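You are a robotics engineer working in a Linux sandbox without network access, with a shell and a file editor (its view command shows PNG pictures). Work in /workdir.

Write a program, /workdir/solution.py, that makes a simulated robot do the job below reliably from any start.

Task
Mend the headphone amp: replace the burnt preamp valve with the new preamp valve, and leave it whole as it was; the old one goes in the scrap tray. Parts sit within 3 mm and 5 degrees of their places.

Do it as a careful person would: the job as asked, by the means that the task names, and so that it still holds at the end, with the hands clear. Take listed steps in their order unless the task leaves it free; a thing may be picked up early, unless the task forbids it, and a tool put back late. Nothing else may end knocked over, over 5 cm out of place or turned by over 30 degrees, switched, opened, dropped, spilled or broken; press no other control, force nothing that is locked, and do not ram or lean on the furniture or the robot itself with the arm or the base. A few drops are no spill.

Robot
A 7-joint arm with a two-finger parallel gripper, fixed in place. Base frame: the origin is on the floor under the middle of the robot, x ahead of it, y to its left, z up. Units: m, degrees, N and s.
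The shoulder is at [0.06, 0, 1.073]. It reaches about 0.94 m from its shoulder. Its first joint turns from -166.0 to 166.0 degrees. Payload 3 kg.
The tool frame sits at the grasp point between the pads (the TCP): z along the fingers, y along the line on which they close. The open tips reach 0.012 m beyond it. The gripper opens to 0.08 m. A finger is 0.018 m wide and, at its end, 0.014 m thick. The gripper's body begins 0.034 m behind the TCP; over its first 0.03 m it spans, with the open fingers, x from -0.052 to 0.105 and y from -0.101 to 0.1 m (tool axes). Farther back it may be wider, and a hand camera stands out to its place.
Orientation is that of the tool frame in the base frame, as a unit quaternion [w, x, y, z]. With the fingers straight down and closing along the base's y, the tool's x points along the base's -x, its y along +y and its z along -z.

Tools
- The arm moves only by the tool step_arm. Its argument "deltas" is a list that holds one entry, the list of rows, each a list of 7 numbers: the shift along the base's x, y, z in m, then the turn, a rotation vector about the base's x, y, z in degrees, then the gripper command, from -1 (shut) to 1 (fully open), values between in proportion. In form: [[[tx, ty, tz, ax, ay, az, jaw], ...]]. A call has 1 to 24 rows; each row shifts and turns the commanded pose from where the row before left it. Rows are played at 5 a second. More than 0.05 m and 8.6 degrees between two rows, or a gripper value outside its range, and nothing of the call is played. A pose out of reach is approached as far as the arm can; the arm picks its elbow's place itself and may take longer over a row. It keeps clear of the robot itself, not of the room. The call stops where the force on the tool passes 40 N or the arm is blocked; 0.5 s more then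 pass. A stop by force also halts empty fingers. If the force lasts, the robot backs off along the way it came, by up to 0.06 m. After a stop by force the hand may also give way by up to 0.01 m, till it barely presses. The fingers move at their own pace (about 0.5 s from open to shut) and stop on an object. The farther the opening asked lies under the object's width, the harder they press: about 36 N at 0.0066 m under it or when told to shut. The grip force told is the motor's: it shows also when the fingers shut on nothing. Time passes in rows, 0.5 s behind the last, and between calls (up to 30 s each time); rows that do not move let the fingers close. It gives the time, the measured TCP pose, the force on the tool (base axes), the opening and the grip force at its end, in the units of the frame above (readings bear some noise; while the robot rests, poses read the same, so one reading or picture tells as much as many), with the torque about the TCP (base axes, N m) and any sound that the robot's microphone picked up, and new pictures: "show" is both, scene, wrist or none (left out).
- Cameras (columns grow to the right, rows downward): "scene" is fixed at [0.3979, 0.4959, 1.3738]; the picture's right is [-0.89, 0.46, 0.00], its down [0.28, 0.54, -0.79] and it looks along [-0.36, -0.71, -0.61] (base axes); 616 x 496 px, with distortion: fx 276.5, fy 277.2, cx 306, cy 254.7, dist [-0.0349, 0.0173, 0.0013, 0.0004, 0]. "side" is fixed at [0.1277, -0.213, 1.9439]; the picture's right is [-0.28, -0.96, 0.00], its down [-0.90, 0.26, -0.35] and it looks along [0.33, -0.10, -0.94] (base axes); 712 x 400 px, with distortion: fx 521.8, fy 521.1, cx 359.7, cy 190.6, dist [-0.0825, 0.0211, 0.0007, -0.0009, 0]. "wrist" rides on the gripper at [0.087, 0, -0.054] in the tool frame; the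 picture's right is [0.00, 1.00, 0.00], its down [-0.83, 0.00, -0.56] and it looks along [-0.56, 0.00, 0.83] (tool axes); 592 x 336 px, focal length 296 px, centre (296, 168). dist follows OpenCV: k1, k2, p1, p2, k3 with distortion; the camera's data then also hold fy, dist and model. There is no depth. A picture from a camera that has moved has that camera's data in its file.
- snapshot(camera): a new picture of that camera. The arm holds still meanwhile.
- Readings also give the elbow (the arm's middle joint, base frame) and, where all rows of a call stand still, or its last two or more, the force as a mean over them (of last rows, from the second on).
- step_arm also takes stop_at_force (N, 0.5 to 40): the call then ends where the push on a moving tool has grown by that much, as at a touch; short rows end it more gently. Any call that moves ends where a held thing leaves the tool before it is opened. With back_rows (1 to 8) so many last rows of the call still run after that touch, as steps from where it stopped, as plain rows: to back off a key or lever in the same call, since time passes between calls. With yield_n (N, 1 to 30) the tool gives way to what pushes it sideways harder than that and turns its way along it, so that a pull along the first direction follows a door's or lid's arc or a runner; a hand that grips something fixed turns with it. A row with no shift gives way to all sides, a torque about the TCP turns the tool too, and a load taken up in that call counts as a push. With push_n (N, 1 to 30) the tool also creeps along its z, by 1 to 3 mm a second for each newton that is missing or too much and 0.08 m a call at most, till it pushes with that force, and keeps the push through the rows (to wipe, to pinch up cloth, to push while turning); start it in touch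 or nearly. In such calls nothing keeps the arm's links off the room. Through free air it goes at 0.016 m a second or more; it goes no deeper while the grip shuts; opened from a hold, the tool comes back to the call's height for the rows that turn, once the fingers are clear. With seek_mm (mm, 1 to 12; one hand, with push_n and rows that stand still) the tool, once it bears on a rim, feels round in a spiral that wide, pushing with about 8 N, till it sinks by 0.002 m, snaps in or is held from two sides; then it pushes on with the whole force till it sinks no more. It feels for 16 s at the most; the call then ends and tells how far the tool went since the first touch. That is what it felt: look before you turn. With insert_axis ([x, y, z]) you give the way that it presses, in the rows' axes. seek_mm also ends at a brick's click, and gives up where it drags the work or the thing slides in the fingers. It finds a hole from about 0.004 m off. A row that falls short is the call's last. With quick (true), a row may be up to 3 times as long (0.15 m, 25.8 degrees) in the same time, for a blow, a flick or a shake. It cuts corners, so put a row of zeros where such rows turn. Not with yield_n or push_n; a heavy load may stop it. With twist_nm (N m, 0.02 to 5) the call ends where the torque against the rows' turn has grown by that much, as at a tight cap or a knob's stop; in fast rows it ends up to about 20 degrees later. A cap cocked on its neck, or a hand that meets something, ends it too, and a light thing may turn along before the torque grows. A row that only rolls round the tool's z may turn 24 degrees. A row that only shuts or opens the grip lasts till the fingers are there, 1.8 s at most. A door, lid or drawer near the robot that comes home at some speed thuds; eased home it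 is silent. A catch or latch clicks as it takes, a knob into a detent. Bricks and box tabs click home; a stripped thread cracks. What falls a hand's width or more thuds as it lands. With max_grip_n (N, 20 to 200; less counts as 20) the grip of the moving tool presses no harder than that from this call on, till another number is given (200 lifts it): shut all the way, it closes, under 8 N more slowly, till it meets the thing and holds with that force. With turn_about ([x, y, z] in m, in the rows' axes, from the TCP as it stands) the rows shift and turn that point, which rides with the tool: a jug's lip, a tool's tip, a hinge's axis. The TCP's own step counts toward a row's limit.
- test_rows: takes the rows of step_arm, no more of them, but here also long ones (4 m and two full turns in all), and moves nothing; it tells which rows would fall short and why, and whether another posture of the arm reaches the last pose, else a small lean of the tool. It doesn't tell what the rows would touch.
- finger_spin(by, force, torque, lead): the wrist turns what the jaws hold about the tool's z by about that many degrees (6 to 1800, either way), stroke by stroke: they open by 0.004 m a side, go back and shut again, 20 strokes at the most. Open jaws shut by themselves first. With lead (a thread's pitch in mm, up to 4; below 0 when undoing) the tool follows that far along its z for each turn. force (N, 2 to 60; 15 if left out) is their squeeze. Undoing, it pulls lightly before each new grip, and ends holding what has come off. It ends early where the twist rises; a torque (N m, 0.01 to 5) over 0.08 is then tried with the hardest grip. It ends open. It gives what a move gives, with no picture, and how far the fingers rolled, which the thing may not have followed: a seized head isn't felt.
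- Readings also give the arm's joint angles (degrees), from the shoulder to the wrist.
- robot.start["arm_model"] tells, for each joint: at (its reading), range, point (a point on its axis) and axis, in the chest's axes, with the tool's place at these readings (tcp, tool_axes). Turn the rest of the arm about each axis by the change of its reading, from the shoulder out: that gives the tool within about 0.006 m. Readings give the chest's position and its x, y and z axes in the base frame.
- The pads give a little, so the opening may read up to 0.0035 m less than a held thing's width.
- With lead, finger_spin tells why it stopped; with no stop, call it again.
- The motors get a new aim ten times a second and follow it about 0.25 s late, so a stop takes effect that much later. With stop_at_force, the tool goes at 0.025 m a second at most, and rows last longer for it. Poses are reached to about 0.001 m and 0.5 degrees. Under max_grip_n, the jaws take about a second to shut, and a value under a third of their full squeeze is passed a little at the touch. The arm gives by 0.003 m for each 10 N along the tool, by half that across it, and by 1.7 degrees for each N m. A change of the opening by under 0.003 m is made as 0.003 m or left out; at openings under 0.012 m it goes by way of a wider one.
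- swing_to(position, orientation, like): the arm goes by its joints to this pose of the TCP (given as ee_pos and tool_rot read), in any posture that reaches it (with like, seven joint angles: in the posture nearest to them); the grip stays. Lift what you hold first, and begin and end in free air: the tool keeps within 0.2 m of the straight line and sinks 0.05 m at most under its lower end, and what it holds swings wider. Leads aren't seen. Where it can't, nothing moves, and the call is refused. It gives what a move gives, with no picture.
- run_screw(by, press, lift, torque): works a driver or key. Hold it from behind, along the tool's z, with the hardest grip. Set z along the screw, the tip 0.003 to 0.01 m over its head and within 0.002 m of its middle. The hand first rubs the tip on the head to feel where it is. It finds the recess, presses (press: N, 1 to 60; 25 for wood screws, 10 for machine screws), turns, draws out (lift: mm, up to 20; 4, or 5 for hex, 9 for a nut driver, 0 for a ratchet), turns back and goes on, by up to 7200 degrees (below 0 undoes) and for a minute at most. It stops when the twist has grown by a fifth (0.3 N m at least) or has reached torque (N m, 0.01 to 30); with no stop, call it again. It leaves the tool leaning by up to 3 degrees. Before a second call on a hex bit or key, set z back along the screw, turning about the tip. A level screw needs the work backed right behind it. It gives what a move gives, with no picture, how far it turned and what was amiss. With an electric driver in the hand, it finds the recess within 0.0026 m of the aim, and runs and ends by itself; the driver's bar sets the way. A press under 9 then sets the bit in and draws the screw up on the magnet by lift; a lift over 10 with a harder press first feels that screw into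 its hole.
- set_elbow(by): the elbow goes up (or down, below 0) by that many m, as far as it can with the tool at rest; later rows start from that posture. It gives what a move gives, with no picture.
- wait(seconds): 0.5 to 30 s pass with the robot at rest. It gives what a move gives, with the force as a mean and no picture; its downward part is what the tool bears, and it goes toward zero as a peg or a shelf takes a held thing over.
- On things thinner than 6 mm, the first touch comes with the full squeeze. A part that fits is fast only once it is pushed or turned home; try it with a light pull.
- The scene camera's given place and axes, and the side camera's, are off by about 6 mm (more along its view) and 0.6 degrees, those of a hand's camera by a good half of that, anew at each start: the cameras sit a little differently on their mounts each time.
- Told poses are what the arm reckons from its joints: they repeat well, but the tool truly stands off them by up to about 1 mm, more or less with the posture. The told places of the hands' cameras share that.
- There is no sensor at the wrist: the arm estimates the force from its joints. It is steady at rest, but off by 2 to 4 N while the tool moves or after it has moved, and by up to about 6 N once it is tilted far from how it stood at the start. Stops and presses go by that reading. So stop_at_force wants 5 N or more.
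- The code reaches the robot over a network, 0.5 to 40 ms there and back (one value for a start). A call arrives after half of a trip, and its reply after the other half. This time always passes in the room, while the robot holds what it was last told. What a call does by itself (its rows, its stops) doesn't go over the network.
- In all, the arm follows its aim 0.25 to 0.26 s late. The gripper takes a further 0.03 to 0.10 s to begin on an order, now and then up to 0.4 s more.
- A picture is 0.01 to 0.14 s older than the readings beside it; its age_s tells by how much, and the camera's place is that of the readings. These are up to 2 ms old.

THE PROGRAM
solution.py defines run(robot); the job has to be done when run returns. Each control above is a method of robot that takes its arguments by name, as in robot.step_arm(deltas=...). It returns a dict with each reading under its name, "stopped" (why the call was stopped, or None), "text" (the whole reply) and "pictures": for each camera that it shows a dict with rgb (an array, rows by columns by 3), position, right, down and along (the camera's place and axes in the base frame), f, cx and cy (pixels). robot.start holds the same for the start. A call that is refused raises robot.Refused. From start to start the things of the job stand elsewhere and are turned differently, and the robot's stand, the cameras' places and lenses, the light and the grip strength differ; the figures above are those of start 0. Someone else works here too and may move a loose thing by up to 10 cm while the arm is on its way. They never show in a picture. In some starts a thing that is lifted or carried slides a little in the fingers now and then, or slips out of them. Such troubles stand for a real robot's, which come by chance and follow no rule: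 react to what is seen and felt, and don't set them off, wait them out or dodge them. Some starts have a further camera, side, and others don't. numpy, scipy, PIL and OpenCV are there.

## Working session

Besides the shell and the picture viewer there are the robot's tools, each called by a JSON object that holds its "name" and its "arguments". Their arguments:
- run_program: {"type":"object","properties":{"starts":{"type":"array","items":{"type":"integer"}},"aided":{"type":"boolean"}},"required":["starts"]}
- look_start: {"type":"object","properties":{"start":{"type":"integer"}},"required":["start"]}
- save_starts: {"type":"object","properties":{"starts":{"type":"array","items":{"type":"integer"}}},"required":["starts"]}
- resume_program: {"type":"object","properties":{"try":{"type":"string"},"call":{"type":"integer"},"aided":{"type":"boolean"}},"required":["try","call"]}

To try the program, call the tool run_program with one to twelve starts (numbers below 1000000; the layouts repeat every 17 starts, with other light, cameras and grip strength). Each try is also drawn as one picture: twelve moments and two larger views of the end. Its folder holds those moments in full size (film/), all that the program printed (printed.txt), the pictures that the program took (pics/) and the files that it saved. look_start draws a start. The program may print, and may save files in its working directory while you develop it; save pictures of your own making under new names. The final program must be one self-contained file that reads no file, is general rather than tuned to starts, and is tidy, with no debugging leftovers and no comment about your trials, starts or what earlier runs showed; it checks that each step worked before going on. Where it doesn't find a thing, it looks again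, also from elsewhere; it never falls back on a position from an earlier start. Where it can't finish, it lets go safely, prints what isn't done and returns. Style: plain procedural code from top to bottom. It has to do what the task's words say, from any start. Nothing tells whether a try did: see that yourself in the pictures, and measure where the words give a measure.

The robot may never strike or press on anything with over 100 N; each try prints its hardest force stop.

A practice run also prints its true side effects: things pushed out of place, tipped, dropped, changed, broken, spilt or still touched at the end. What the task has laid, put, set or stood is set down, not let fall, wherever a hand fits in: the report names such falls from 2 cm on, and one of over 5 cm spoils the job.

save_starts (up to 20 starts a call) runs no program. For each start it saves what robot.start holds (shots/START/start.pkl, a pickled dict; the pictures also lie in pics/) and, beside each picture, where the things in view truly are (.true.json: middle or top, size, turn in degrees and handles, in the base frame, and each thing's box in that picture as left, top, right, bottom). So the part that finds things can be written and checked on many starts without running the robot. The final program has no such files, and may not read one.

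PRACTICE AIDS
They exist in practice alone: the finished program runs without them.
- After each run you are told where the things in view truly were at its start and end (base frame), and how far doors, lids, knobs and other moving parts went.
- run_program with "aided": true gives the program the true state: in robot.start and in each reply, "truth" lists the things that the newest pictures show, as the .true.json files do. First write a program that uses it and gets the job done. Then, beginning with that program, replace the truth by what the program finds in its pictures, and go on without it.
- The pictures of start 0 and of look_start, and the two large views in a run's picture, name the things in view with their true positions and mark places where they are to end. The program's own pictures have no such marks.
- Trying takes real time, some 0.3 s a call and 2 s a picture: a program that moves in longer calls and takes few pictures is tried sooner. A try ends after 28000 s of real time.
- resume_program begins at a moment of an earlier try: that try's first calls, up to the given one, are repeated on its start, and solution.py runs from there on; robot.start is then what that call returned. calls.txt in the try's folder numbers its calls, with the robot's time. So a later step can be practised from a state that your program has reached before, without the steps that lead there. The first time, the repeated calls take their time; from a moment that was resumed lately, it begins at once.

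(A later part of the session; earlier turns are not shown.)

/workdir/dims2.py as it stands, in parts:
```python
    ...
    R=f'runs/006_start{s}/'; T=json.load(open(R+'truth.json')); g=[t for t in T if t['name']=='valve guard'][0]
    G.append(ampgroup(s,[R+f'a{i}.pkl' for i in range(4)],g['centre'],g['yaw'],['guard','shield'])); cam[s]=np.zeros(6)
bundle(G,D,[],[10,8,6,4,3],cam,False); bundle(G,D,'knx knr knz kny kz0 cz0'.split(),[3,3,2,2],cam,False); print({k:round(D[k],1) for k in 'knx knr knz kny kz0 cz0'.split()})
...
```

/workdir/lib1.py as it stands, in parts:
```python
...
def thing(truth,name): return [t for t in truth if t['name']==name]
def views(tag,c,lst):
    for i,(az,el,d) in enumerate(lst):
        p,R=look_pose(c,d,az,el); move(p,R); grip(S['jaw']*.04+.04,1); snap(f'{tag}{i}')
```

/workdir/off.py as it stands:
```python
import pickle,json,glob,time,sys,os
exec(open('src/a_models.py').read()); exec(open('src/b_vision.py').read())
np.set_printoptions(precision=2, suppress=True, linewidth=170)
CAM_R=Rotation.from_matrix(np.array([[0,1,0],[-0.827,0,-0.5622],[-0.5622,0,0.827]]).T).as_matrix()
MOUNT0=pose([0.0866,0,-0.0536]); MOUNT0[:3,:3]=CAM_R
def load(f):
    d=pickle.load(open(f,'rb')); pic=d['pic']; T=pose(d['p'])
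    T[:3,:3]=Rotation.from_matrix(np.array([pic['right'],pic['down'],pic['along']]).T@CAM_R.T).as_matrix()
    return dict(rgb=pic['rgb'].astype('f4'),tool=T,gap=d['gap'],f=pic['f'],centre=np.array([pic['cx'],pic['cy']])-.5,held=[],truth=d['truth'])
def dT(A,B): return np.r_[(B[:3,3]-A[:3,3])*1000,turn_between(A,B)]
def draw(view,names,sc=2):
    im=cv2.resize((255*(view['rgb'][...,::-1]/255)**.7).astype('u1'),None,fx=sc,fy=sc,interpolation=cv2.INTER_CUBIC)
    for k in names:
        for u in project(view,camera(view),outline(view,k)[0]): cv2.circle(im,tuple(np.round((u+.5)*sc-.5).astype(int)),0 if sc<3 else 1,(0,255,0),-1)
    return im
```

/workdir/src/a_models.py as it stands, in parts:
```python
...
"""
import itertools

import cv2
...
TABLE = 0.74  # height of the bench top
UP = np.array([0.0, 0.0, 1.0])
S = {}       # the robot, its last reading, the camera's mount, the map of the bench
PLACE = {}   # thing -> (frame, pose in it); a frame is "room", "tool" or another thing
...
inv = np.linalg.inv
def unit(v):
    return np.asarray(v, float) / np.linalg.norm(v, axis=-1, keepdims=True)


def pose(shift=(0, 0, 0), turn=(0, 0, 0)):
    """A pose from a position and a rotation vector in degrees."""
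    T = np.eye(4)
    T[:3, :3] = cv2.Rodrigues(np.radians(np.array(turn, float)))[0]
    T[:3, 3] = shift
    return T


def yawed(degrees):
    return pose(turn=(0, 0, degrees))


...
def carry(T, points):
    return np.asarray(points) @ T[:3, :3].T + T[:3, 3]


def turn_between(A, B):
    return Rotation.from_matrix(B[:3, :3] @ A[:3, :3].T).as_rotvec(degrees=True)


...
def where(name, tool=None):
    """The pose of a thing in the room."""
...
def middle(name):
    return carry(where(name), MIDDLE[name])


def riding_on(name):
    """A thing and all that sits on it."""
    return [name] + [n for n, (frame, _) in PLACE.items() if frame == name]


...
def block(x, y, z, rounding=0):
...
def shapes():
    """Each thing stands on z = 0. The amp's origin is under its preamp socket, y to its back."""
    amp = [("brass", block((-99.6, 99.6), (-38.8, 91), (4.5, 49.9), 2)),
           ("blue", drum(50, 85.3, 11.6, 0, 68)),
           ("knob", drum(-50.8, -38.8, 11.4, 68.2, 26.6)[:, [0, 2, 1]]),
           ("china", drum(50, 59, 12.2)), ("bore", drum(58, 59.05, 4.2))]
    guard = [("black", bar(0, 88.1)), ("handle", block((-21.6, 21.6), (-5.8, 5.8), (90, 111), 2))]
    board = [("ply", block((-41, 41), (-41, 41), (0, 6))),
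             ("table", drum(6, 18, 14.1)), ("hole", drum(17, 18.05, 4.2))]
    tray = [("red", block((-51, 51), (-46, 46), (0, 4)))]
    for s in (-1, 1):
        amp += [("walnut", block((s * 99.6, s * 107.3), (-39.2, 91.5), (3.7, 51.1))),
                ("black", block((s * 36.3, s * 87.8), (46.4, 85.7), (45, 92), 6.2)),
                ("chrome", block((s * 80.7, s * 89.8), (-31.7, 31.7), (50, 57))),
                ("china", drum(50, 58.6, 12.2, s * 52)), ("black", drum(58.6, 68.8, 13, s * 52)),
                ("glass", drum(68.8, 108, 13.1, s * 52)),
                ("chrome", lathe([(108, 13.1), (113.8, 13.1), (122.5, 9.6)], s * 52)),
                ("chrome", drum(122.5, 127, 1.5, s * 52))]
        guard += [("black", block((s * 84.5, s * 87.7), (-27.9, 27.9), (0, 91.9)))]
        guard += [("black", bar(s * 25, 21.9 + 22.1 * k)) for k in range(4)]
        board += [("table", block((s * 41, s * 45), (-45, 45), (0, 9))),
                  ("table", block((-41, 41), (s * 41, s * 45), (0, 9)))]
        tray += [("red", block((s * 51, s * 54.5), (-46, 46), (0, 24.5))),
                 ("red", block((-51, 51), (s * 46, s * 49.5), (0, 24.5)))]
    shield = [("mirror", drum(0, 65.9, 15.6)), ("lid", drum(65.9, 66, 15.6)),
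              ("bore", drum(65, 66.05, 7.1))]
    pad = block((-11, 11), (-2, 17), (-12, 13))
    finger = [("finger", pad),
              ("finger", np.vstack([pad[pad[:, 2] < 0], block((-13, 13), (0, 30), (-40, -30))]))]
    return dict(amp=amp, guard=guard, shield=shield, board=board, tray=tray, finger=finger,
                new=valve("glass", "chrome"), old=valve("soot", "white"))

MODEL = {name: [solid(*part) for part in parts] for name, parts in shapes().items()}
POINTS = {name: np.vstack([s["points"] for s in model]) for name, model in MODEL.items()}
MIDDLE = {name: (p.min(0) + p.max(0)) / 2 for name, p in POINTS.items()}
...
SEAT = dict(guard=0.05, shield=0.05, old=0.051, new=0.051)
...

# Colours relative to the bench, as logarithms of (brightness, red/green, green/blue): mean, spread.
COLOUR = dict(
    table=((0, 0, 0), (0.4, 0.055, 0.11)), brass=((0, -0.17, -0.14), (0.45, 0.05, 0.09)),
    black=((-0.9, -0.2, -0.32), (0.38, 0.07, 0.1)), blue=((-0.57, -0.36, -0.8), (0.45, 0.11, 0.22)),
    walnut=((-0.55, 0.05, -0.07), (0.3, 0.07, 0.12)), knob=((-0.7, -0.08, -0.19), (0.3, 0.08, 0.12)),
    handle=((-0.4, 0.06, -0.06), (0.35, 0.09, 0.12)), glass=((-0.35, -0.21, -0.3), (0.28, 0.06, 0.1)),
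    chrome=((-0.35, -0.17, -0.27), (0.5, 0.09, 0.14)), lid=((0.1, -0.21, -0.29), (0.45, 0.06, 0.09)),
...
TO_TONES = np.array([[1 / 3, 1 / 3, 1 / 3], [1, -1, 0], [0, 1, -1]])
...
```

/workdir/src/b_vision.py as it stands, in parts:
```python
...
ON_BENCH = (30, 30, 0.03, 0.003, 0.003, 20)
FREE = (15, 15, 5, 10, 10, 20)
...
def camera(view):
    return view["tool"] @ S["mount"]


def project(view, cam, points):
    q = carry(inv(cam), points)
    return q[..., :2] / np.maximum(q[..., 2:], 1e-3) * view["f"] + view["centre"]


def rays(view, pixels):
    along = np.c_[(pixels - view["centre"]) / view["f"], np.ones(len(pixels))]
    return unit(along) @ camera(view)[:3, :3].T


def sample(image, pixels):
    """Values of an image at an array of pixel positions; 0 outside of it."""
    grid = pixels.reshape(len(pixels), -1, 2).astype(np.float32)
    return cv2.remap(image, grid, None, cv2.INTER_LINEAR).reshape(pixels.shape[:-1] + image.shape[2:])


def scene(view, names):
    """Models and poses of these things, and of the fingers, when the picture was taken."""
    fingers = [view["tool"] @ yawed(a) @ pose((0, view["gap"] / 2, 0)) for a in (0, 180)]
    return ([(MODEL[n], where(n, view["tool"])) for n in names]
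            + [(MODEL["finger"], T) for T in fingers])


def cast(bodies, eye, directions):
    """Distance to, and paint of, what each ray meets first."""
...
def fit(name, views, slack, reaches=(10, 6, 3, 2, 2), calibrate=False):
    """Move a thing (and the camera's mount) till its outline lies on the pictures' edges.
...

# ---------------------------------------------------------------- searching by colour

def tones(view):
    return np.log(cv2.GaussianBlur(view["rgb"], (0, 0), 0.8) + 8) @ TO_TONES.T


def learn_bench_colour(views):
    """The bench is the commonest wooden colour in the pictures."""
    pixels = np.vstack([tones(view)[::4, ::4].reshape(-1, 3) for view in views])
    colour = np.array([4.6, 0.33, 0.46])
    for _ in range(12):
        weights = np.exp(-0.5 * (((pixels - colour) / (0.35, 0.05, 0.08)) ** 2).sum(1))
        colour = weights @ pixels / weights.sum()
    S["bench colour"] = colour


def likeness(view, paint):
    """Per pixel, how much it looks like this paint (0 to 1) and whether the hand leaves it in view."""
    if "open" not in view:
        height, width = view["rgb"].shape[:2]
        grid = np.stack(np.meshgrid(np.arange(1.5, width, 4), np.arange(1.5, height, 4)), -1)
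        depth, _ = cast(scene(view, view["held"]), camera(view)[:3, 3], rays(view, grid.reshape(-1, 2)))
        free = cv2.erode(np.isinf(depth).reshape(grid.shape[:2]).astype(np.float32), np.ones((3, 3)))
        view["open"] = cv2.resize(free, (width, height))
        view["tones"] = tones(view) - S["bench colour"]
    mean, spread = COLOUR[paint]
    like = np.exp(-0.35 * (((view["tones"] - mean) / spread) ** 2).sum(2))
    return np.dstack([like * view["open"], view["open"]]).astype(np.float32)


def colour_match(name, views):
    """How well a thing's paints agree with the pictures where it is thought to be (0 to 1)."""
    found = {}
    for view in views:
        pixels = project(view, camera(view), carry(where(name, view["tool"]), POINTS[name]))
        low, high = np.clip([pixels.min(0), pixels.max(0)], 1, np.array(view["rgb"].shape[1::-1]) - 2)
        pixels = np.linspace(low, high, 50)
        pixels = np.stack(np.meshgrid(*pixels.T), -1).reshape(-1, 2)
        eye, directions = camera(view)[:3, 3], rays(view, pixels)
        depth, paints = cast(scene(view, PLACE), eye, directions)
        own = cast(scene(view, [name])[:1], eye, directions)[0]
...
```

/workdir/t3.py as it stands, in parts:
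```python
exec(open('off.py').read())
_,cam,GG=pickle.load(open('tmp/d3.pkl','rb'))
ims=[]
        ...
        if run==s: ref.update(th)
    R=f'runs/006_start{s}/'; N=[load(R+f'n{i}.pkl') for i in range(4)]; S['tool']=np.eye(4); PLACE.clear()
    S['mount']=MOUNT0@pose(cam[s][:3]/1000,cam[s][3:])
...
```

View /workdir/tmp/m.png

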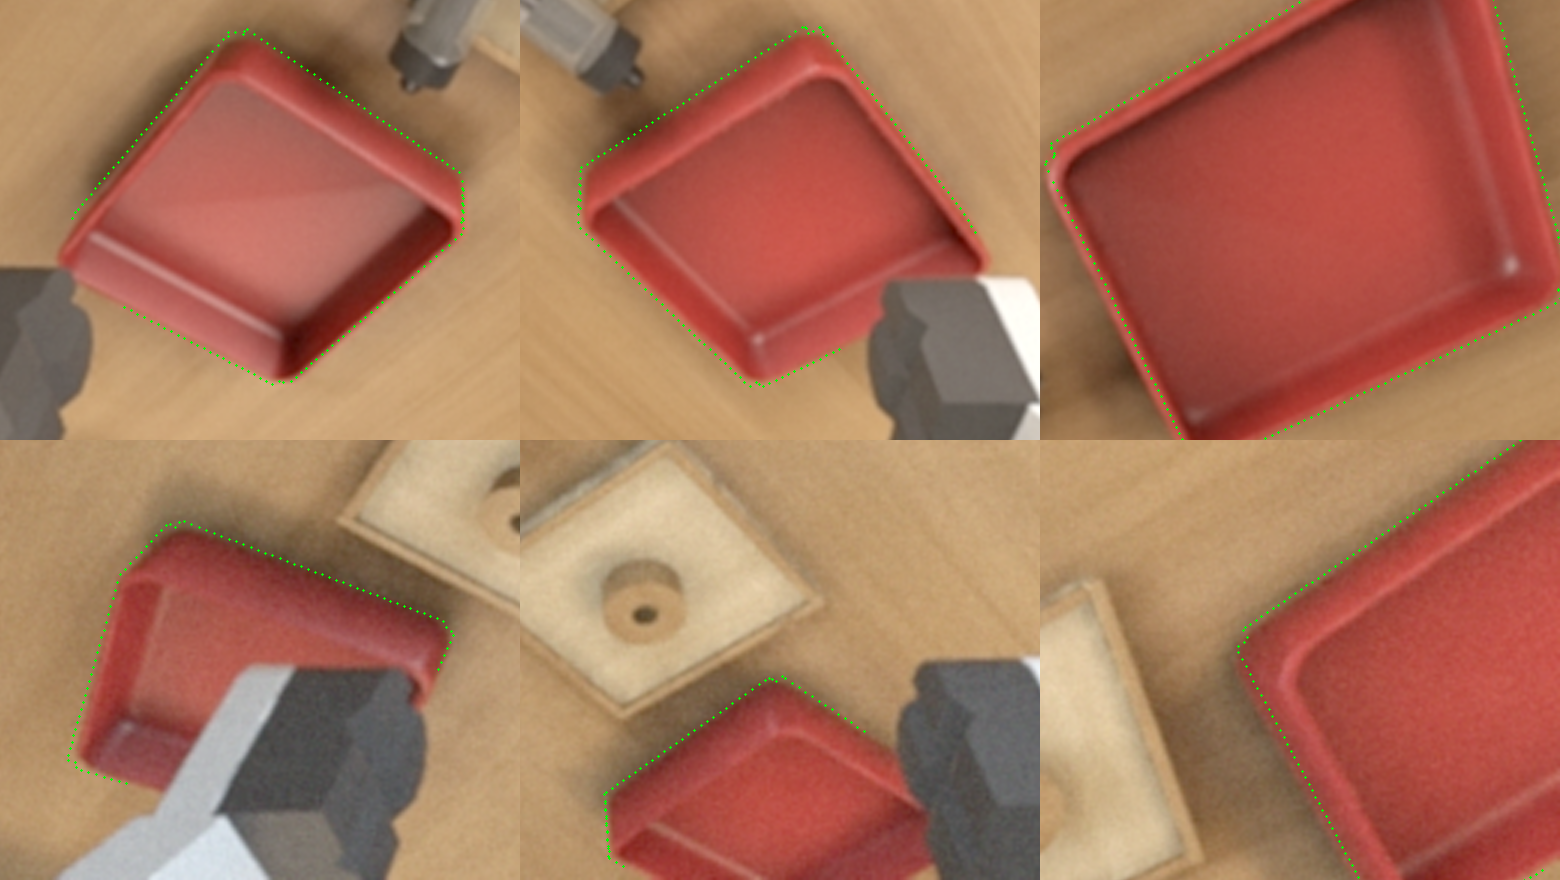

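```bash
cd /workdir && python - <<'EOF'
s=open('src/b_vision.py').read()
s=s[:s.index('# ---------------------------------------------------------------- searching by colour')]
s+='''# ---------------------------------------------------------------- searching by colour

def tones(rgb):
    return (np.log(cv2.GaussianBlur(rgb, (0, 0), 0.8) + 8) @ TO_TONES.T).astype(np.float32)


def learn_bench_colour(views):
    """The bench is the commonest wooden colour in the pictures."""
    pixels = np.vstack([view["tones"][::4, ::4].reshape(-1, 3) for view in views])
    colour = np.array([4.6, 0.33, 0.46])
    for _ in range(12):
        weights = np.exp(-0.5 * (((pixels - colour) / (0.35, 0.05, 0.08)) ** 2).sum(1))
        colour = weights @ pixels / weights.sum()
    S["bench colour"] = colour


def likeness(colours, paint):
    """How much each colour looks like this paint (0 to 1)."""
    mean, spread = COLOUR[paint]
    return np.exp(-0.35 * (((colours - S["bench colour"] - mean) / spread) ** 2).sum(-1))


def colour_match(name, views):
    """How well a thing's paints agree with the pictures where it is thought to be (0 to 1)."""
    found = {}
    for view in views:
        pixels = project(view, camera(view), carry(where(name, view["tool"]), POINTS[name]))
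        low, high = np.clip([pixels.min(0), pixels.max(0)], 1, np.array(view["rgb"].shape[1::-1]) - 2)
        pixels = np.stack(np.meshgrid(*np.linspace(low, high, 50).T), -1).reshape(-1, 2)
        eye, directions = camera(view)[:3, 3], rays(view, pixels)
        depth, paints = cast(scene(view, PLACE), eye, directions)
        own = np.isfinite(depth) & (cast(scene(view, [name])[:1], eye, directions)[0] <= depth)
        for paint in set(paints[own]) & set(COLOUR):
            colours = sample(view["tones"], pixels[own & (paints == paint)])
            found.setdefault(paint, []).extend(likeness(colours, paint))
    shares = [np.mean(like) + 0.02 for like in found.values() if len(like) > 20]
    return float(np.exp(np.mean(np.log(shares)))) if shares else 0.0


def backdrop(view, names):
    """Per pixel: how well the bench, and how well these things explain it; whether the hand hides it."""
    height, width = view["rgb"].shape[:2]
    grid = np.stack(np.meshgrid(np.arange(1, width, 3), np.arange(1, height, 3)), -1)
    depth, paints = cast(scene(view, names), camera(view)[:3, 3], rays(view, grid.reshape(-1, 2)))
    depth, paints = [a.reshape(grid.shape[:2]).repeat(3, 0).repeat(3, 1) for a in (depth, paints)]
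    depth, paints = [np.pad(a, (0, 2), "edge")[:height, :width] for a in (depth, paints)]
    bench = likeness(view["tones"], "table")
    things = np.isfinite(depth).astype(float)
    for paint in set(paints[np.isfinite(depth)]) & set(COLOUR) - {"table"}:
        things[paints == paint] = likeness(view["tones"][paints == paint], paint)
    in_view = cv2.erode((depth > 0.12).astype(np.float32), np.ones((9, 9)))
    return bench, things, in_view


def plan_grid(centre, radius, step):
    axis = np.arange(-radius, radius, step)
    return np.stack(np.meshgrid(centre[0] + axis, centre[1] + axis, indexing="ij"), -1)


def on_plane(view, image, grid, height):
    """A picture as it falls on a level plane."""
    points = np.dstack([grid, np.full(grid.shape[:2], height)])
    return sample(image.astype(np.float32), project(view, camera(view), points))


def spread_out(points, count):
    """Some of the points, as far from each other as can be."""
    chosen, distance = [], np.linalg.norm(points - points.mean(0), axis=1)
    for _ in range(count):
        chosen.append(points[distance.argmax()])
        distance = np.minimum(distance, np.linalg.norm(points - chosen[-1], axis=1))
    return np.array(chosen)


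def stencil(name, stance):
    """For each paint, some points where it shows from above; also points around the thing."""
    bodies = [(MODEL[n], stance @ inv(where(name)) @ where(n)) for n in riding_on(name)]
    corners = carry(stance, POINTS[name])
    spots = np.linspace(corners.min(0) - 0.014, corners.max(0) + 0.014, 80)
    spots = np.stack(np.meshgrid(spots[:, 0], spots[:, 1], corners[:, 2].min()), -1).reshape(-1, 3)
    eye = corners.mean(0) + 5 * UP
    directions = unit(spots - eye)
    depth, paints = cast(bodies, eye, directions)
    hit = np.isfinite(depth)
    paints[~hit] = "around"
    spots[hit] = eye + directions[hit] * depth[hit, None]
    cores = {paint: cv2.erode((paints == paint).reshape(80, 80).astype(np.uint8),
                              np.ones((7, 7) if paint == "around" else (3, 3))).ravel() > 0
             for paint in sorted(set(paints) - {"mirror"})}
    return {paint: spread_out(spots[core], 32) for paint, core in cores.items() if core.sum() > 12}


def search(name, views, centre, radius, count):
    """The poses near the centre at which the thing's colours match best, in any of its stances."""
    extent = np.ptp(POINTS[name], axis=0).max()
    step = 0.004 if extent > 0.1 or radius > 0.3 else 0.0025
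    pad = int(extent / step) + 8
    grid = plan_grid(centre, radius + pad * step, step)
    size = len(grid) - 2 * pad
    backdrops = [backdrop(view, [n for n in PLACE if n not in riding_on(name)]) for view in views]

    @functools.cache
    def pictures(paint):
        return [np.dstack([in_view * (np.maximum(bench, things) if paint == "around" else
                                      likeness(view["tones"], paint) * (1 - 0.8 * things)), in_view])
                for view, (bench, things, in_view) in zip(views, backdrops)]

    @functools.cache
    def layer(paint, height):
        total = sum(on_plane(v, p, grid, height) for v, p in zip(views, pictures(paint)))
        return (total[..., 0] + 0.01) / (total[..., 1] + 0.3)

    peaks = []
    for stance, symmetry in STANCES[name]:
        spots = stencil(name, stance)
        for yaw in range(0, symmetry, 10):
            score = 0
            for paint, points in spots.items():
                cells = np.rint(carry(yawed(yaw), points)[:, :2] / step).astype(int) + pad
                like = sum(layer(paint, round(z / 0.006) * 0.006)[i:i + size, j:j + size]
                           for (i, j), z in zip(cells, points[:, 2])) / len(points)
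                score += np.log(like) / (1 if paint == "around" else len(spots) - 1)
            tops = np.argwhere(score == cv2.dilate(score, np.ones((9, 9))))
            for i, j in tops[np.argsort(-score[tuple(tops.T)])[:count]]:
                peaks.append((score[i, j], pose((*grid[i + pad, j + pad], 0)) @ yawed(yaw) @ stance))
    found = []
    for _, T in sorted(peaks, key=lambda peak: -peak[0]):
        if len(found) < count and all(np.linalg.norm((T - F)[:3, 3]) > 0.015
                                      or np.linalg.norm(turn_between(T, F)) > 25 for F in found):
            found.append(T)
    return found


def agreement(name, views, reaches, calibrate=False):
    """Fit a thing to the pictures and tell how well edges and colours then agree (0 to 1)."""
    slack = ON_BENCH if name in FIXTURES else FREE
    return fit(name, views, slack, reaches, calibrate) * colour_match(name, views) ** 0.5


def recognise(name, views, centre, radius, count=6):
    """Poses near the centre that may explain the pictures, the best first."""
    trials = []
    for T in search(name, views, centre, radius, count):
        PLACE[name] = ("room", T)
        trials.append((agreement(name, views, (6, 4, 2)), where(name)))
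    return sorted(trials, key=lambda trial: -trial[0])
'''
open('src/b_vision.py','w').write(s)
s=open('src/a_models.py').read()
s=s.replace("import itertools\n","import functools\nimport itertools\n")
s=s.replace('''tray = [("red", block((-51, 51), (-46, 46), (0, 4)))]''','''tray = [("red", block((-52, 52), (-47, 47), (0, 4)))]''')
s=s.replace('''(-46, 46), (0, 24.5))),
                 ("red", block((-51, 51), (s * 46, s * 49.5), (0, 24.5)))]''','''(-46, 46), (3, 24.2))),
                 ("red", block((-51, 51), (s * 46, s * 49.5), (3, 24.2)))]''')
s=s.replace('''# Colours relative''','''FIXTURES = ("amp", "tray", "board")


def resting(name, tilt=(0, 0, 0), level=TABLE):
    """The pose of a thing that is tilted so and rests on a level top, its middle over the origin."""
    T = pose(turn=tilt)
    x, y, _ = carry(T, MIDDLE[name])
    return pose((-x, -y, level - carry(T, POINTS[name])[:, 2].min())) @ T


# How each thing may be found, and after how many degrees of turning it looks the same again.
STANCES = dict(amp=[(resting("amp"), 360)], tray=[(resting("tray"), 180)], board=[(resting("board"), 90)],
               guard=[(resting("guard"), 180), (resting("guard", (90, 0, 0)), 360)],
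               shield=[(resting("shield"), 10), (resting("shield", (0, 90, 0)), 360)],
               old=[(resting("old", (0, 90, 0), TABLE + 0.002), 360)],
               new=[(resting("new", (0, 90, 0), TABLE + 0.004), 360)])

# Colours relative''')
open('src/a_models.py','w').write(s)
s=open('off.py').read()
s=s.replace("return dict(rgb=pic['rgb'].astype('f4'),","return dict(tones=tones(pic['rgb'].astype('f4')),rgb=pic['rgb'].astype('f4'),")
open('off.py','w').write(s)
EOF
cat > t2.py <<'EOF'
exec(open('off.py').read())
_,cam,GG=pickle.load(open('tmp/d3.pkl','rb'))
for s in map(int,sys.argv[1:]):
    ref={}
    for run,names,th in GG:
        if run==s: ref.update(th)
    R=f'runs/006_start{s}/'; V=[load(R+f'sv{i}.pkl') for i in range(4)]; S['mount']=MOUNT0; S['tool']=np.eye(4); PLACE.clear(); learn_bench_colour(V); print('==',s)
    def rep(name,C): return [f"{np.linalg.norm(carry(T,MIDDLE[name])-carry(ref[name],MIDDLE[name]))*1000:.0f}/{(np.linalg.norm(turn_between(T,ref[name])) if name=='amp' else np.degrees(np.arccos(min(1,T[:3,2]@ref[name][:3,2])))):.0f} {a:.2f}" for a,T in C]
    for name in ('amp','tray','board','new'):
        PLACE[name]=('room',np.eye(4))
        if name=='amp':
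            for k in ('guard','shield'): PLACE[k]=('amp',pose((0,0,SEAT[k])))
        t=time.time(); C=recognise(name,V,(0.5,0),0.8); t=time.time()-t
        PLACE[name]=('room',C[0][1]); print(name,f'{t:.1f}s',rep(name,C))
        if name=='amp':
            A=[load(R+f'a{i}.pkl') for i in range(4)]; C=recognise(name,A,middle(name),.12);print('   close',rep(name,C)); PLACE[name]=('room',C[0][1])
            sup=agreement('amp',A,(10,8,5,3,2,2),True); print('   cal',round(sup,2),dT(np.eye(4),inv(MOUNT0)@S['mount'])-cam[s],dT(ref['amp'],where('amp'))[[0,1,5]])
    N=[load(R+f'n{i}.pkl') for i in (0,1,2)]
    for name in ('board','tray','new'):
        t=time.time(); C=recognise(name,N,middle(name),.15); PLACE[name]=('room',C[0][1]); print('   close',name,f'{time.time()-t:.1f}s',rep(name,C))
EOF
export OMP_NUM_THREADS=1; (python t2.py 0 1 2 4 > tmp/o1 2>&1 &  python t2.py 5 6 7 8 > tmp/o2 2>&1; wait); cat tmp/o1 tmp/o2 | tr -d "'"
```

```text
== 0
amp 2.2s [8/1 0.51, 5/16 0.18, 37/81 0.11, 31/47 0.10, 87/38 0.08, 51/80 0.08]
   close [4/3 0.18, 23/29 0.10, 47/59 0.08, 65/78 0.07, 88/58 0.06, 69/98 0.04]
   cal 0.63 [ 0.61 -1.84  2.56  0.06 -0.11  0.13] [ 0.03  0.12 -0.22]
tray 0.5s [3/0 0.48, 7/0 0.48, 3/0 0.26, 10/0 0.15, 10/0 0.15, 16/0 0.14]
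board 0.6s [3/0 0.63, 3/0 0.39, 3/0 0.34, 50/0 0.14, 50/0 0.12, 39/0 0.11]
new 0.9s [4/2 0.42, 5/11 0.40, 477/180 0.23, 476/155 0.16, 487/150 0.16, 518/48 0.00]
   close board 0.4s [1/0 0.49, 1/0 0.32, 1/0 0.24, 36/0 0.10, 33/0 0.08, 53/0 0.07]
   close tray 0.4s [4/0 0.45, 11/0 0.19, 32/0 0.14, 14/0 0.13, 13/0 0.10, 14/0 0.08]
   close new 0.4s [5/0 0.43, 7/177 0.25, 6/29 0.17, 3/24 0.17, 7/149 0.15, 6/61 0.11]
== 1
amp 2.1s [6/0 0.45, 21/18 0.22, 16/23 0.21, 23/13 0.21, 49/57 0.17, 52/112 0.11]
   close [4/2 0.28, 13/17 0.16, 58/77 0.11, 72/88 0.09, 86/47 0.08, 117/73 0.08]
   cal 0.65 [-0.95 -1.87  3.07  0.08  0.21 -0.26] [-0.09  0.    0.38]
tray 0.5s [8/0 0.47, 1/0 0.42, 15/0 0.19, 18/0 0.17, 19/0 0.17, 23/0 0.14]
board 0.5s [5/0 0.67, 5/0 0.46, 5/0 0.40, 44/0 0.23, 55/0 0.19, 53/0 0.18]
new 0.8s [8/15 0.43, 5/9 0.41, 9/172 0.40, 493/131 0.00, 492/148 0.00, 495/173 0.00]
   close board 0.4s [1/0 0.52, 2/0 0.26, 1/0 0.25, 53/0 0.15, 39/0 0.14, 48/0 0.14]
   close tray 0.4s [24/0 0.26, 25/0 0.18, 17/0 0.14, 14/0 0.14, 13/0 0.14, 15/0 0.11]
   close new 0.4s [3/7 0.40, 10/171 0.34, 7/20 0.32, 8/167 0.32, 7/41 0.25, 11/140 0.16]
== 2
amp 2.4s [5/1 0.41, 44/100 0.11, 68/82 0.09, 55/80 0.08, 75/100 0.07, 100/68 0.07]
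   close [4/2 0.24, 53/69 0.10, 55/69 0.10, 65/80 0.09, 74/99 0.07, 85/120 0.06]
   cal 0.63 [-0.18 -2.32  3.17 -0.05  0.04 -0.11] [0.01 0.05 0.11]
tray 0.5s [7/0 0.67, 3/0 0.42, 7/0 0.24, 7/0 0.19, 13/0 0.18, 19/0 0.12]
board 0.6s [3/0 0.70, 3/0 0.45, 2/0 0.43, 51/0 0.19, 55/0 0.19, 60/0 0.14]
new 0.9s [6/18 0.45, 4/17 0.42, 1/14 0.41, 404/158 0.00, 439/23 0.00, 393/36 0.00]
   close board 0.5s [1/0 0.44, 2/0 0.29, 2/0 0.24, 53/0 0.14, 37/0 0.12, 50/0 0.08]
   close tray 0.4s [19/0 0.19, 13/0 0.18, 16/0 0.17, 15/0 0.16, 19/0 0.13, 18/0 0.12]
   close new 0.4s [6/10 0.46, 5/23 0.24, 5/160 0.23, 8/48 0.21, 4/154 0.15, 12/72 0.15]
== 4
amp 2.1s [24/125 0.11, 42/124 0.10, 59/95 0.10, 56/35 0.08, 425/115 0.08, 419/135 0.07]
   close [6/5 0.17, 46/75 0.08, 30/95 0.07, 69/24 0.06, 112/25 0.05, 129/14 0.05]
   cal 0.55 [-0.07 -1.99  2.89  0.04  0.06 -0.11] [0.01 0.3  0.18]
tray 0.6s [7/0 0.43, 6/0 0.41, 3/0 0.24, 9/0 0.18, 15/0 0.16, 16/0 0.15]
board 0.7s [2/0 0.62, 2/0 0.61, 1/0 0.29, 47/0 0.10, 53/0 0.10, 53/0 0.10]
new 0.9s [3/8 0.36, 881/93 0.34, 7/13 0.33, 6/41 0.17, 278/62 0.00, 287/158 0.00]
   close board 0.5s [4/0 0.50, 2/0 0.37, 2/0 0.25, 35/0 0.11, 56/0 0.10, 32/0 0.09]
   close tray 0.4s [8/0 0.55, 11/0 0.46, 33/0 0.17, 28/0 0.15, 16/0 0.15, 27/0 0.13]
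   close new 0.4s [4/11 0.36, 4/19 0.21, 6/175 0.20, 6/154 0.15, 9/36 0.14, 5/143 0.09]
== 5
amp 2.5s [9/0 0.59, 6/14 0.26, 57/84 0.14, 67/95 0.10, 73/105 0.08, 75/114 0.07]
   close [5/4 0.26, 68/85 0.10, 72/105 0.07, 88/145 0.06, 82/114 0.06, 87/155 0.05]
   cal 0.58 [ 0.4  -1.84  3.01  0.05 -0.09  0.13] [-0.06  0.05 -0.17]
tray 0.5s [3/0 0.58, 6/0 0.54, 7/0 0.37, 10/0 0.29, 10/0 0.18, 8/0 0.17]
board 0.6s [3/0 0.74, 3/0 0.65, 3/0 0.38, 50/0 0.23, 51/0 0.15, 54/0 0.11]
new 0.9s [3/1 0.58, 8/18 0.46, 12/25 0.30, 430/119 0.00, 426/149 0.00, 362/39 0.00]
   close board 0.4s [1/0 0.55, 1/0 0.35, 1/0 0.29, 51/0 0.17, 54/0 0.13, 32/0 0.13]
   close tray 0.3s [5/0 0.42, 21/0 0.22, 17/0 0.20, 11/0 0.19, 36/0 0.09, 19/0 0.08]
   close new 0.4s [4/0 0.62, 6/178 0.39, 9/29 0.27, 7/21 0.26, 5/153 0.22, 6/157 0.22]
== 6
amp 2.2s [4/0 0.58, 10/19 0.24, 17/20 0.22, 20/30 0.20, 51/61 0.17, 60/81 0.15]
   close [3/0 0.40, 48/51 0.14, 55/81 0.13, 66/91 0.11, 81/121 0.09, 112/71 0.08]
   cal 0.63 [ 0.64 -1.36  2.75  0.11 -0.13  0.11] [ 0.02  0.02 -0.14]
tray 0.5s [5/0 0.68, 9/0 0.35, 4/0 0.26, 16/0 0.25, 11/0 0.22, 12/0 0.20]
board 0.6s [3/0 0.77, 3/0 0.77, 3/0 0.45, 51/0 0.26, 55/0 0.24, 36/0 0.22]
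new 0.9s [2/1 0.69, 5/11 0.60, 848/106 0.48, 12/166 0.37, 3/164 0.34, 11/34 0.31]
   close board 0.5s [1/0 0.57, 1/0 0.42, 17/0 0.30, 18/0 0.24, 32/0 0.17, 35/0 0.15]
   close tray 0.4s [11/0 0.24, 25/0 0.21, 13/0 0.20, 16/0 0.20, 28/0 0.14, 26/0 0.10]
   close new 0.4s [4/0 0.63, 5/16 0.38, 8/166 0.32, 4/31 0.28, 3/162 0.28, 8/70 0.21]
== 7
amp 2.3s [9/3 0.27, 7/13 0.19, 40/67 0.15, 60/76 0.13, 47/76 0.13, 43/26 0.13]
   close [5/4 0.20, 14/24 0.13, 45/54 0.10, 57/75 0.10, 62/75 0.09, 100/55 0.06]
   cal 0.6 [-0.97 -1.78  2.95  0.15  0.18 -0.16] [-0.07 -0.3   0.28]
tray 0.5s [3/0 0.46, 5/0 0.36, 3/0 0.36, 5/0 0.24, 16/0 0.18, 23/0 0.13]
board 0.6s [4/0 0.70, 4/0 0.38, 4/0 0.38, 45/0 0.19, 54/0 0.14, 54/0 0.14]
new 0.9s [8/25 0.37, 17/7 0.36, 412/171 0.00, 419/69 0.00, 408/9 0.00, 423/149 0.00]
   close board 0.5s [1/0 0.41, 2/0 0.27, 6/0 0.15, 57/0 0.13, 39/0 0.12, 51/0 0.09]
   close tray 0.4s [16/0 0.22, 11/0 0.19, 7/0 0.17, 10/0 0.15, 17/0 0.12, 29/0 0.11]
   close new 0.4s [7/13 0.35, 5/168 0.23, 5/18 0.22, 8/32 0.20, 9/57 0.19, 9/168 0.18]
== 8
amp 2.3s [15/3 0.35, 10/16 0.18, 12/15 0.17, 43/54 0.14, 32/16 0.13, 62/73 0.10]
   close [6/5 0.20, 16/14 0.15, 57/54 0.11, 64/84 0.10, 110/74 0.06, 71/26 0.06]
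   cal 0.33 [ 2.22  0.56 -3.87  0.67 -0.32 -0.35] [-0.53 -0.39  2.13]
tray 0.5s [8/0 0.67, 8/0 0.43, 13/0 0.23, 19/0 0.18, 10/0 0.17, 15/0 0.13]
board 0.6s [7/0 0.54, 6/0 0.36, 6/0 0.33, 47/0 0.21, 56/0 0.15, 56/0 0.09]
new 0.9s [11/1 0.57, 13/10 0.49, 648/95 0.31, 627/72 0.23, 633/90 0.22, 629/136 0.16]
   close board 0.5s [3/0 0.54, 4/0 0.25, 3/0 0.24, 35/0 0.14, 55/0 0.11, 35/0 0.09]
   close tray 0.4s [8/0 0.24, 8/0 0.18, 11/0 0.17, 14/0 0.11, 3/0 0.11, 25/0 0.08]
   close new 0.4s [4/2 0.56, 10/168 0.27, 11/24 0.24, 6/30 0.22, 6/146 0.17, 10/155 0.17]
```

```bash
cd /workdir && python - <<'EOF'
s=open('src/a_models.py').read()
s=s.replace("level - carry(T, POINTS[name])[:, 2].min())) @ T","level - min(carry(T, POINTS[name])[:, 2].min(), 0))) @ T")
open('src/a_models.py','w').write(s)
s=open('src/b_vision.py').read()
s=s.replace("corners.min(0) - 0.014, corners.max(0) + 0.014","corners.min(0) - 0.009, corners.max(0) + 0.009")
s=s.replace("np.ones((7, 7) if paint == \"around\" else (3, 3)))","np.ones((5, 5) if paint == \"around\" else (3, 3)))")
s=s.replace("agreement(name, views, (6, 4, 2))","agreement(name, views, (9, 6, 4, 2, 2))")
open('src/b_vision.py','w').write(s)
EOF
export OMP_NUM_THREADS=1; (python t2.py 0 1 2 4 > tmp/o1 2>&1 &  python t2.py 5 6 7 8 > tmp/o2 2>&1; wait); cat tmp/o1 tmp/o2 | tr -d "'" | sed -E 's/^([^,]*,[^,]*,[^,]*),.*/\1/'
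```

```text
== 0
amp 3.6s [8/1 0.49, 27/41 0.11, 30/61 0.10
   close [34/49 0.08, 46/58 0.08, 30/79 0.07
   cal 0.09 [-6.02 -4.5   1.18 -0.23 -1.09  0.05] [ 45.31  17.51 -47.95]
tray 0.7s [13/0 0.36, 18/0 0.35, 18/0 0.35
board 0.9s [14/0 0.26, 14/0 0.25, 19/0 0.20
new 1.0s [460/4 0.23, 462/179 0.21, 484/176 0.21
   close board 0.7s [10/0 0.21, 10/0 0.19, 11/0 0.16
   close tray 0.6s [18/0 0.17, 14/0 0.15, 25/0 0.15
   close new 0.4s [299/24 0.18, 338/20 0.17, 336/48 0.16
== 1
amp 3.7s [7/0 0.49, 45/24 0.17, 58/32 0.15
   close [4/3 0.23, 55/77 0.11, 48/14 0.10
   cal 0.65 [-0.46  0.35  0.    0.09  0.11 -0.08] [-0.04  0.02  0.16]
tray 0.6s [5/0 0.65, 17/0 0.52, 2/0 0.44
board 0.7s [3/0 0.74, 3/0 0.51, 3/0 0.48
new 1.0s [2/8 0.58, 4/14 0.50, 5/179 0.40
   close board 0.7s [0/0 0.74, 0/0 0.39, 54/0 0.17
   close tray 0.6s [20/0 0.37, 21/0 0.19, 16/0 0.19
   close new 0.6s [0/0 0.58, 9/179 0.39, 7/25 0.31
== 2
amp 3.8s [4/1 0.44, 18/19 0.18, 45/74 0.10
   close [2/2 0.24, 24/49 0.12, 59/68 0.10
   cal 0.62 [-0.11 -0.09  0.1  -0.04  0.03 -0.13] [0.09 0.05 0.15]
tray 0.6s [4/0 0.67, 6/0 0.47, 5/0 0.42
board 0.7s [2/0 0.73, 2/0 0.43, 2/0 0.38
new 0.9s [1/7 0.49, 6/19 0.39, 439/23 0.00
   close board 0.7s [0/0 0.76, 39/0 0.23, 55/0 0.16
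   close tray 0.6s [21/0 0.33, 30/0 0.18, 19/0 0.16
   close new 0.5s [2/6 0.51, 5/22 0.26, 15/147 0.23
== 4
amp 3.3s [418/134 0.07, 421/126 0.06, 423/95 0.06
   close [335/85 0.03, 255/85 0.02, 315/147 0.02
   cal 0.03 [ 0.41 -3.86 -5.18  0.85  0.   -0.33] [250.36 179.38  84.3 ]
tray 0.7s [15/0 0.30, 13/0 0.28, 16/0 0.23
board 0.8s [9/0 0.31, 9/0 0.25, 10/0 0.17
new 1.1s [892/104 0.37, 876/75 0.33, 24/9 0.29
   close board 0.7s [9/0 0.24, 7/0 0.22, 9/0 0.19
   close tray 0.6s [34/0 0.22, 40/0 0.20, 25/0 0.16
   close new 0.3s [764/12 0.00, 764/42 0.00, 764/72 0.00
== 5
amp 4.4s [8/0 0.51, 12/24 0.21, 58/84 0.13
   close [14/55 0.12, 20/95 0.12, 23/86 0.11
   cal 0.12 [-1.23  0.33 -2.39  0.46 -0.09  0.15] [ 2.91  1.92 53.69]
tray 0.7s [9/0 0.47, 6/0 0.40, 12/0 0.36
board 0.9s [4/0 0.52, 4/0 0.49, 5/0 0.32
new 1.0s [754/170 0.58, 9/1 0.58, 4/32 0.27
   close board 0.7s [2/0 0.45, 3/0 0.35, 2/0 0.29
   close tray 0.6s [7/0 0.28, 13/0 0.26, 10/0 0.24
   close new 0.3s [634/91 0.00, 634/121 0.00, 634/151 0.00
== 6
amp 3.7s [2/0 0.49, 13/10 0.25, 19/19 0.19
   close [1/0 0.44, 59/90 0.12, 80/62 0.10
   cal 0.63 [ 0.74  0.55  0.2   0.12 -0.15  0.13] [ 0.08 -0.04 -0.16]
tray 0.8s [10/0 0.57, 6/0 0.43, 12/0 0.30
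board 0.9s [1/0 0.77, 1/0 0.77, 1/0 0.47
new 1.0s [2/2 0.67, 8/17 0.48, 6/18 0.45
   close board 0.7s [0/0 0.80, 0/0 0.58, 16/0 0.29
   close tray 0.6s [24/0 0.35, 11/0 0.27, 13/0 0.16
   close new 0.6s [2/6 0.53, 3/10 0.47, 6/166 0.34
== 7
amp 3.6s [11/0 0.33, 12/36 0.16, 44/85 0.14
   close [4/4 0.21, 16/25 0.13, 22/34 0.12
   cal 0.6 [-0.64  0.48  0.03  0.17  0.11 -0.09] [-0.01 -0.27  0.19]
tray 0.6s [4/0 0.68, 4/0 0.51, 2/0 0.33
board 0.7s [1/0 0.79, 2/0 0.67, 1/0 0.38
new 0.9s [5/10 0.52, 7/21 0.42, 422/89 0.00
   close board 0.7s [0/0 0.71, 0/0 0.40, 0/0 0.36
   close tray 0.6s [26/0 0.35, 10/0 0.29, 34/0 0.14
   close new 0.6s [2/6 0.47, 6/166 0.28, 4/17 0.26
== 8
amp 3.6s [12/1 0.45, 32/16 0.14, 33/21 0.13
   close [5/4 0.21, 13/14 0.16, 46/54 0.12
   cal 0.61 [ 1.4  -0.22 -0.04 -0.03 -0.3   0.4 ] [-0.05  0.05 -0.51]
tray 0.6s [4/0 0.59, 8/0 0.45, 3/0 0.28
board 0.8s [4/0 0.64, 4/0 0.38, 52/0 0.19
new 1.0s [5/7 0.56, 3/15 0.49, 382/59 0.00
   close board 0.8s [0/0 0.74, 0/0 0.43, 0/0 0.38
   close tray 0.6s [1/0 0.69, 9/0 0.26, 15/0 0.16
   close new 0.6s [1/1 0.62, 4/174 0.35, 4/168 0.28
```

```bash
cd /workdir && python - <<'EOF'
s=open('src/b_vision.py').read()
a=s.index('def stencil'); b=s.index('def agreement')
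s=s[:a]+'''def stencil(name, stance):
    """Points where each paint of a thing shows from above, and points on and around the whole."""
    bodies = [(MODEL[n], stance @ inv(where(name)) @ where(n)) for n in riding_on(name)]
    corners = carry(stance, POINTS[name])
    spots = np.linspace(corners.min(0) - 0.011, corners.max(0) + 0.011, 80)
    spots = np.stack(np.meshgrid(spots[:, 0], spots[:, 1], corners[:, 2].min()), -1).reshape(-1, 3)
    eye = corners.mean(0) + 5 * UP
    directions = unit(spots - eye)
    depth, paints = cast(bodies, eye, directions)
    hit = np.isfinite(depth)
    spots[hit] = eye + directions[hit] * depth[hit, None]
    areas = {paint: paints == paint for paint in sorted(set(paints[hit]) - {"mirror", "table"})}
    areas.update(whole=paints != "table", around=~hit)
    cores = {key: cv2.erode(area.reshape(80, 80).astype(np.uint8), np.ones((3, 3))).ravel() > 0
             for key, area in areas.items()}
    return {key: spread_out(spots[core], 24 if key in COLOUR else 60)
            for key, core in cores.items() if core.sum() > 12}


def search(name, views, centre, radius, count):
    """The poses near the centre at which the thing's colours match best, in any of its stances."""
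    extent = np.ptp(POINTS[name], axis=0).max()
    step = 0.004 if extent > 0.1 or radius > 0.3 else 0.0025
    pad = int(extent / step) + 8
    grid = plan_grid(centre, radius + pad * step, step)
    size = len(grid) - 2 * pad
    backdrops = [backdrop(view, [n for n in PLACE if n not in riding_on(name)]) for view in views]

    @functools.cache
    def picture(key, k):
        bench, things, in_view = backdrops[k]
        if key in COLOUR:
            like = likeness(views[k]["tones"], key) * (1 - 0.8 * things)
        else:
            like = np.maximum(bench, things) if key == "around" else (1 - np.maximum(bench, things)) ** 2
        return np.dstack([like * in_view, in_view])

    @functools.cache
    def layer(key, height):
        total = sum(on_plane(view, picture(key, k), grid, height) for k, view in enumerate(views))
        return total / np.maximum(total[..., 1:], 1)

    peaks = []
    for stance, symmetry in STANCES[name]:
        spots = stencil(name, stance)
        for yaw in range(0, symmetry, 10):
            score = 0
            for key, points in spots.items():
                cells = np.rint(carry(yawed(yaw), points)[:, :2] / step).astype(int) + pad
                mean = sum(layer(key, round(z / 0.006) * 0.006)[i:i + size, j:j + size]
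                           for (i, j), z in zip(cells, points[:, 2])) / len(points)
                like = (mean[..., 0] + 0.02) / (0.6 * mean[..., 1] + 0.4)
                score += np.log(like) / (len(spots) - 2 if key in COLOUR else 1)
            tops = np.argwhere(score == cv2.dilate(score, np.ones((9, 9))))
            for i, j in tops[np.argsort(-score[tuple(tops.T)])[:count]]:
                peaks.append((score[i, j], pose((*grid[i + pad, j + pad], 0)) @ yawed(yaw) @ stance))
    found = []
    for _, T in sorted(peaks, key=lambda peak: -peak[0]):
        if len(found) < count and all(np.linalg.norm((T - F)[:3, 3]) > 0.015
                                      or np.linalg.norm(turn_between(T, F)) > 25 for F in found):
            found.append(T)
    return found


'''+s[b:]
a=s.index('def recognise')
s=s[:a]+'''def recognise(name, views, centre, radius, count=5):
    """Poses near the centre that may explain the pictures, the best first."""
    def trial(T):
        PLACE[name] = ("room", T)
        return agreement(name, views, (9, 6, 4, 2, 2)), where(name)

    trials = sorted(map(trial, search(name, views, centre, radius, count)), key=lambda t: -t[0])
    best = trials[0][1]
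    pivot = pose(carry(best, MIDDLE[name]))
    trials += [trial(pivot @ yawed(turn) @ inv(pivot) @ best) for turn in (90, 180, 270)]
    return sorted(trials, key=lambda t: -t[0])
'''
open('src/b_vision.py','w').write(s)
EOF
export OMP_NUM_THREADS=1; (python t2.py 0 1 2 4 > tmp/o1 2>&1 &  python t2.py 5 6 7 8 > tmp/o2 2>&1; wait); cat tmp/o1 tmp/o2 | tr -d "'" | sed -E 's/^([^,]*,[^,]*,[^,]*),.*/\1/'
```

```text
== 0
amp 4.8s [8/1 0.49, 8/179 0.19, 11/14 0.18
   close [6/0 0.25, 10/18 0.13, 3/179 0.10
   cal 0.63 [ 1.1   0.27 -0.33  0.06 -0.21  0.26] [ 0.06  0.06 -0.38]
tray 1.1s [9/0 0.55, 9/0 0.55, 3/0 0.54
board 1.0s [2/0 0.69, 2/0 0.69, 2/0 0.69
new 1.5s [482/178 0.24, 492/178 0.22, 504/170 0.21
   close board 0.9s [0/0 0.71, 0/0 0.71, 0/0 0.71
   close tray 0.8s [1/0 0.64, 1/0 0.63, 7/0 0.41
   close new 0.5s [296/80 0.34, 308/84 0.25, 302/13 0.17
== 1
amp 5.3s [7/0 0.49, 21/14 0.22, 17/18 0.21
   close [3/4 0.24, 5/175 0.13, 9/33 0.13
   cal 0.65 [-0.46  0.36 -0.    0.09  0.11 -0.08] [-0.04  0.02  0.16]
tray 0.9s [5/0 0.65, 5/0 0.65, 8/0 0.47
board 0.8s [3/0 0.75, 3/0 0.74, 3/0 0.74
new 1.5s [2/8 0.55, 5/9 0.53, 395/163 0.45
   close board 0.9s [0/0 0.76, 0/0 0.76, 0/0 0.76
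   close tray 0.7s [20/0 0.36, 20/0 0.36, 25/0 0.25
   close new 0.7s [0/0 0.57, 9/20 0.35, 4/177 0.35
== 2
amp 5.1s [4/1 0.44, 20/16 0.17, 13/179 0.17
   close [5/1 0.35, 16/19 0.16, 21/21 0.14
   cal 0.62 [-0.11 -0.19  0.23 -0.05  0.03 -0.13] [0.08 0.05 0.15]
tray 0.9s [4/0 0.68, 4/0 0.67, 6/0 0.47
board 0.9s [2/0 0.73, 2/0 0.73, 2/0 0.72
new 1.4s [392/95 0.54, 408/93 0.53, 396/160 0.50
   close board 0.9s [0/0 0.74, 0/0 0.74, 0/0 0.73
   close tray 0.7s [1/0 0.66, 7/0 0.45, 7/0 0.39
   close new 0.5s [400/101 0.34, 410/27 0.31, 405/70 0.28
== 4
amp 4.5s [17/14 0.17, 12/166 0.12, 35/16 0.12
   close [0/1 0.29, 19/15 0.12, 6/178 0.10
   cal 0.56 [-0.21  0.18 -0.09  0.03  0.08 -0.14] [0.12 0.23 0.21]
tray 1.0s [4/0 0.42, 5/0 0.41, 5/0 0.37
board 1.0s [2/0 0.52, 2/0 0.52, 2/0 0.52
new 1.4s [902/106 0.36, 898/108 0.36, 554/146 0.36
   close board 0.8s [0/0 0.78, 0/0 0.78, 0/0 0.78
   close tray 0.7s [2/0 0.74, 2/0 0.71, 7/0 0.55
   close new 0.4s [771/12 0.00, 771/42 0.00, 771/72 0.00
== 5
amp 5.8s [8/0 0.51, 6/13 0.26, 12/180 0.18
   close [3/3 0.28, 20/15 0.19, 7/177 0.16
   cal 0.58 [ 0.42  0.18  0.07  0.03 -0.09  0.13] [-0.01 -0.01 -0.17]
tray 1.1s [2/0 0.63, 2/0 0.61, 7/0 0.54
board 1.0s [1/0 0.75, 1/0 0.75, 1/0 0.75
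new 1.6s [1/1 0.60, 741/176 0.50, 752/146 0.43
   close board 0.9s [0/0 0.80, 0/0 0.79, 0/0 0.79
   close tray 0.8s [0/0 0.62, 0/0 0.61, 5/0 0.34
   close new 0.8s [0/0 0.63, 3/177 0.40, 3/170 0.37
== 6
amp 5.6s [2/0 0.49, 6/19 0.25, 12/19 0.22
   close [1/0 0.44, 16/21 0.17, 3/180 0.17
   cal 0.63 [ 0.74  0.55  0.2   0.12 -0.15  0.13] [ 0.08 -0.04 -0.16]
tray 1.1s [4/0 0.69, 4/0 0.68, 10/0 0.55
board 0.9s [1/0 0.77, 1/0 0.77, 1/0 0.76
new 1.6s [2/2 0.68, 863/72 0.50, 839/102 0.49
   close board 0.9s [0/0 0.80, 0/0 0.80, 0/0 0.80
   close tray 0.8s [24/0 0.35, 24/0 0.35, 11/0 0.33
   close new 0.8s [0/1 0.62, 3/176 0.42, 4/177 0.41
== 7
amp 4.9s [7/0 0.37, 10/179 0.17, 12/36 0.16
   close [4/4 0.21, 7/14 0.15, 18/25 0.14
   cal 0.6 [-0.64  0.48  0.03  0.17  0.11 -0.09] [-0.01 -0.27  0.19]
tray 0.9s [4/0 0.68, 4/0 0.67, 4/0 0.52
board 0.8s [1/0 0.80, 1/0 0.80, 1/0 0.79
new 1.5s [2/3 0.48, 7/19 0.44, 6/165 0.39
   close board 0.9s [0/0 0.72, 0/0 0.72, 0/0 0.71
   close tray 0.8s [1/0 0.50, 1/0 0.50, 6/0 0.37
   close new 0.7s [3/9 0.46, 7/166 0.29, 6/165 0.28
== 8
amp 4.8s [12/1 0.45, 2/14 0.22, 21/180 0.19
   close [3/3 0.23, 5/15 0.17, 21/24 0.14
   cal 0.62 [ 1.26 -0.3   0.04 -0.06 -0.27  0.37] [-0.06  0.06 -0.49]
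tray 1.0s [4/0 0.61, 4/0 0.60, 8/0 0.48
board 0.9s [4/0 0.66, 4/0 0.65, 4/0 0.65
new 1.5s [5/6 0.57, 6/9 0.55, 8/178 0.34
   close board 0.9s [0/0 0.75, 0/0 0.74, 0/0 0.74
   close tray 0.7s [1/0 0.69, 1/0 0.69, 8/0 0.42
   close new 0.7s [1/1 0.62, 4/175 0.34, 4/177 0.34
```

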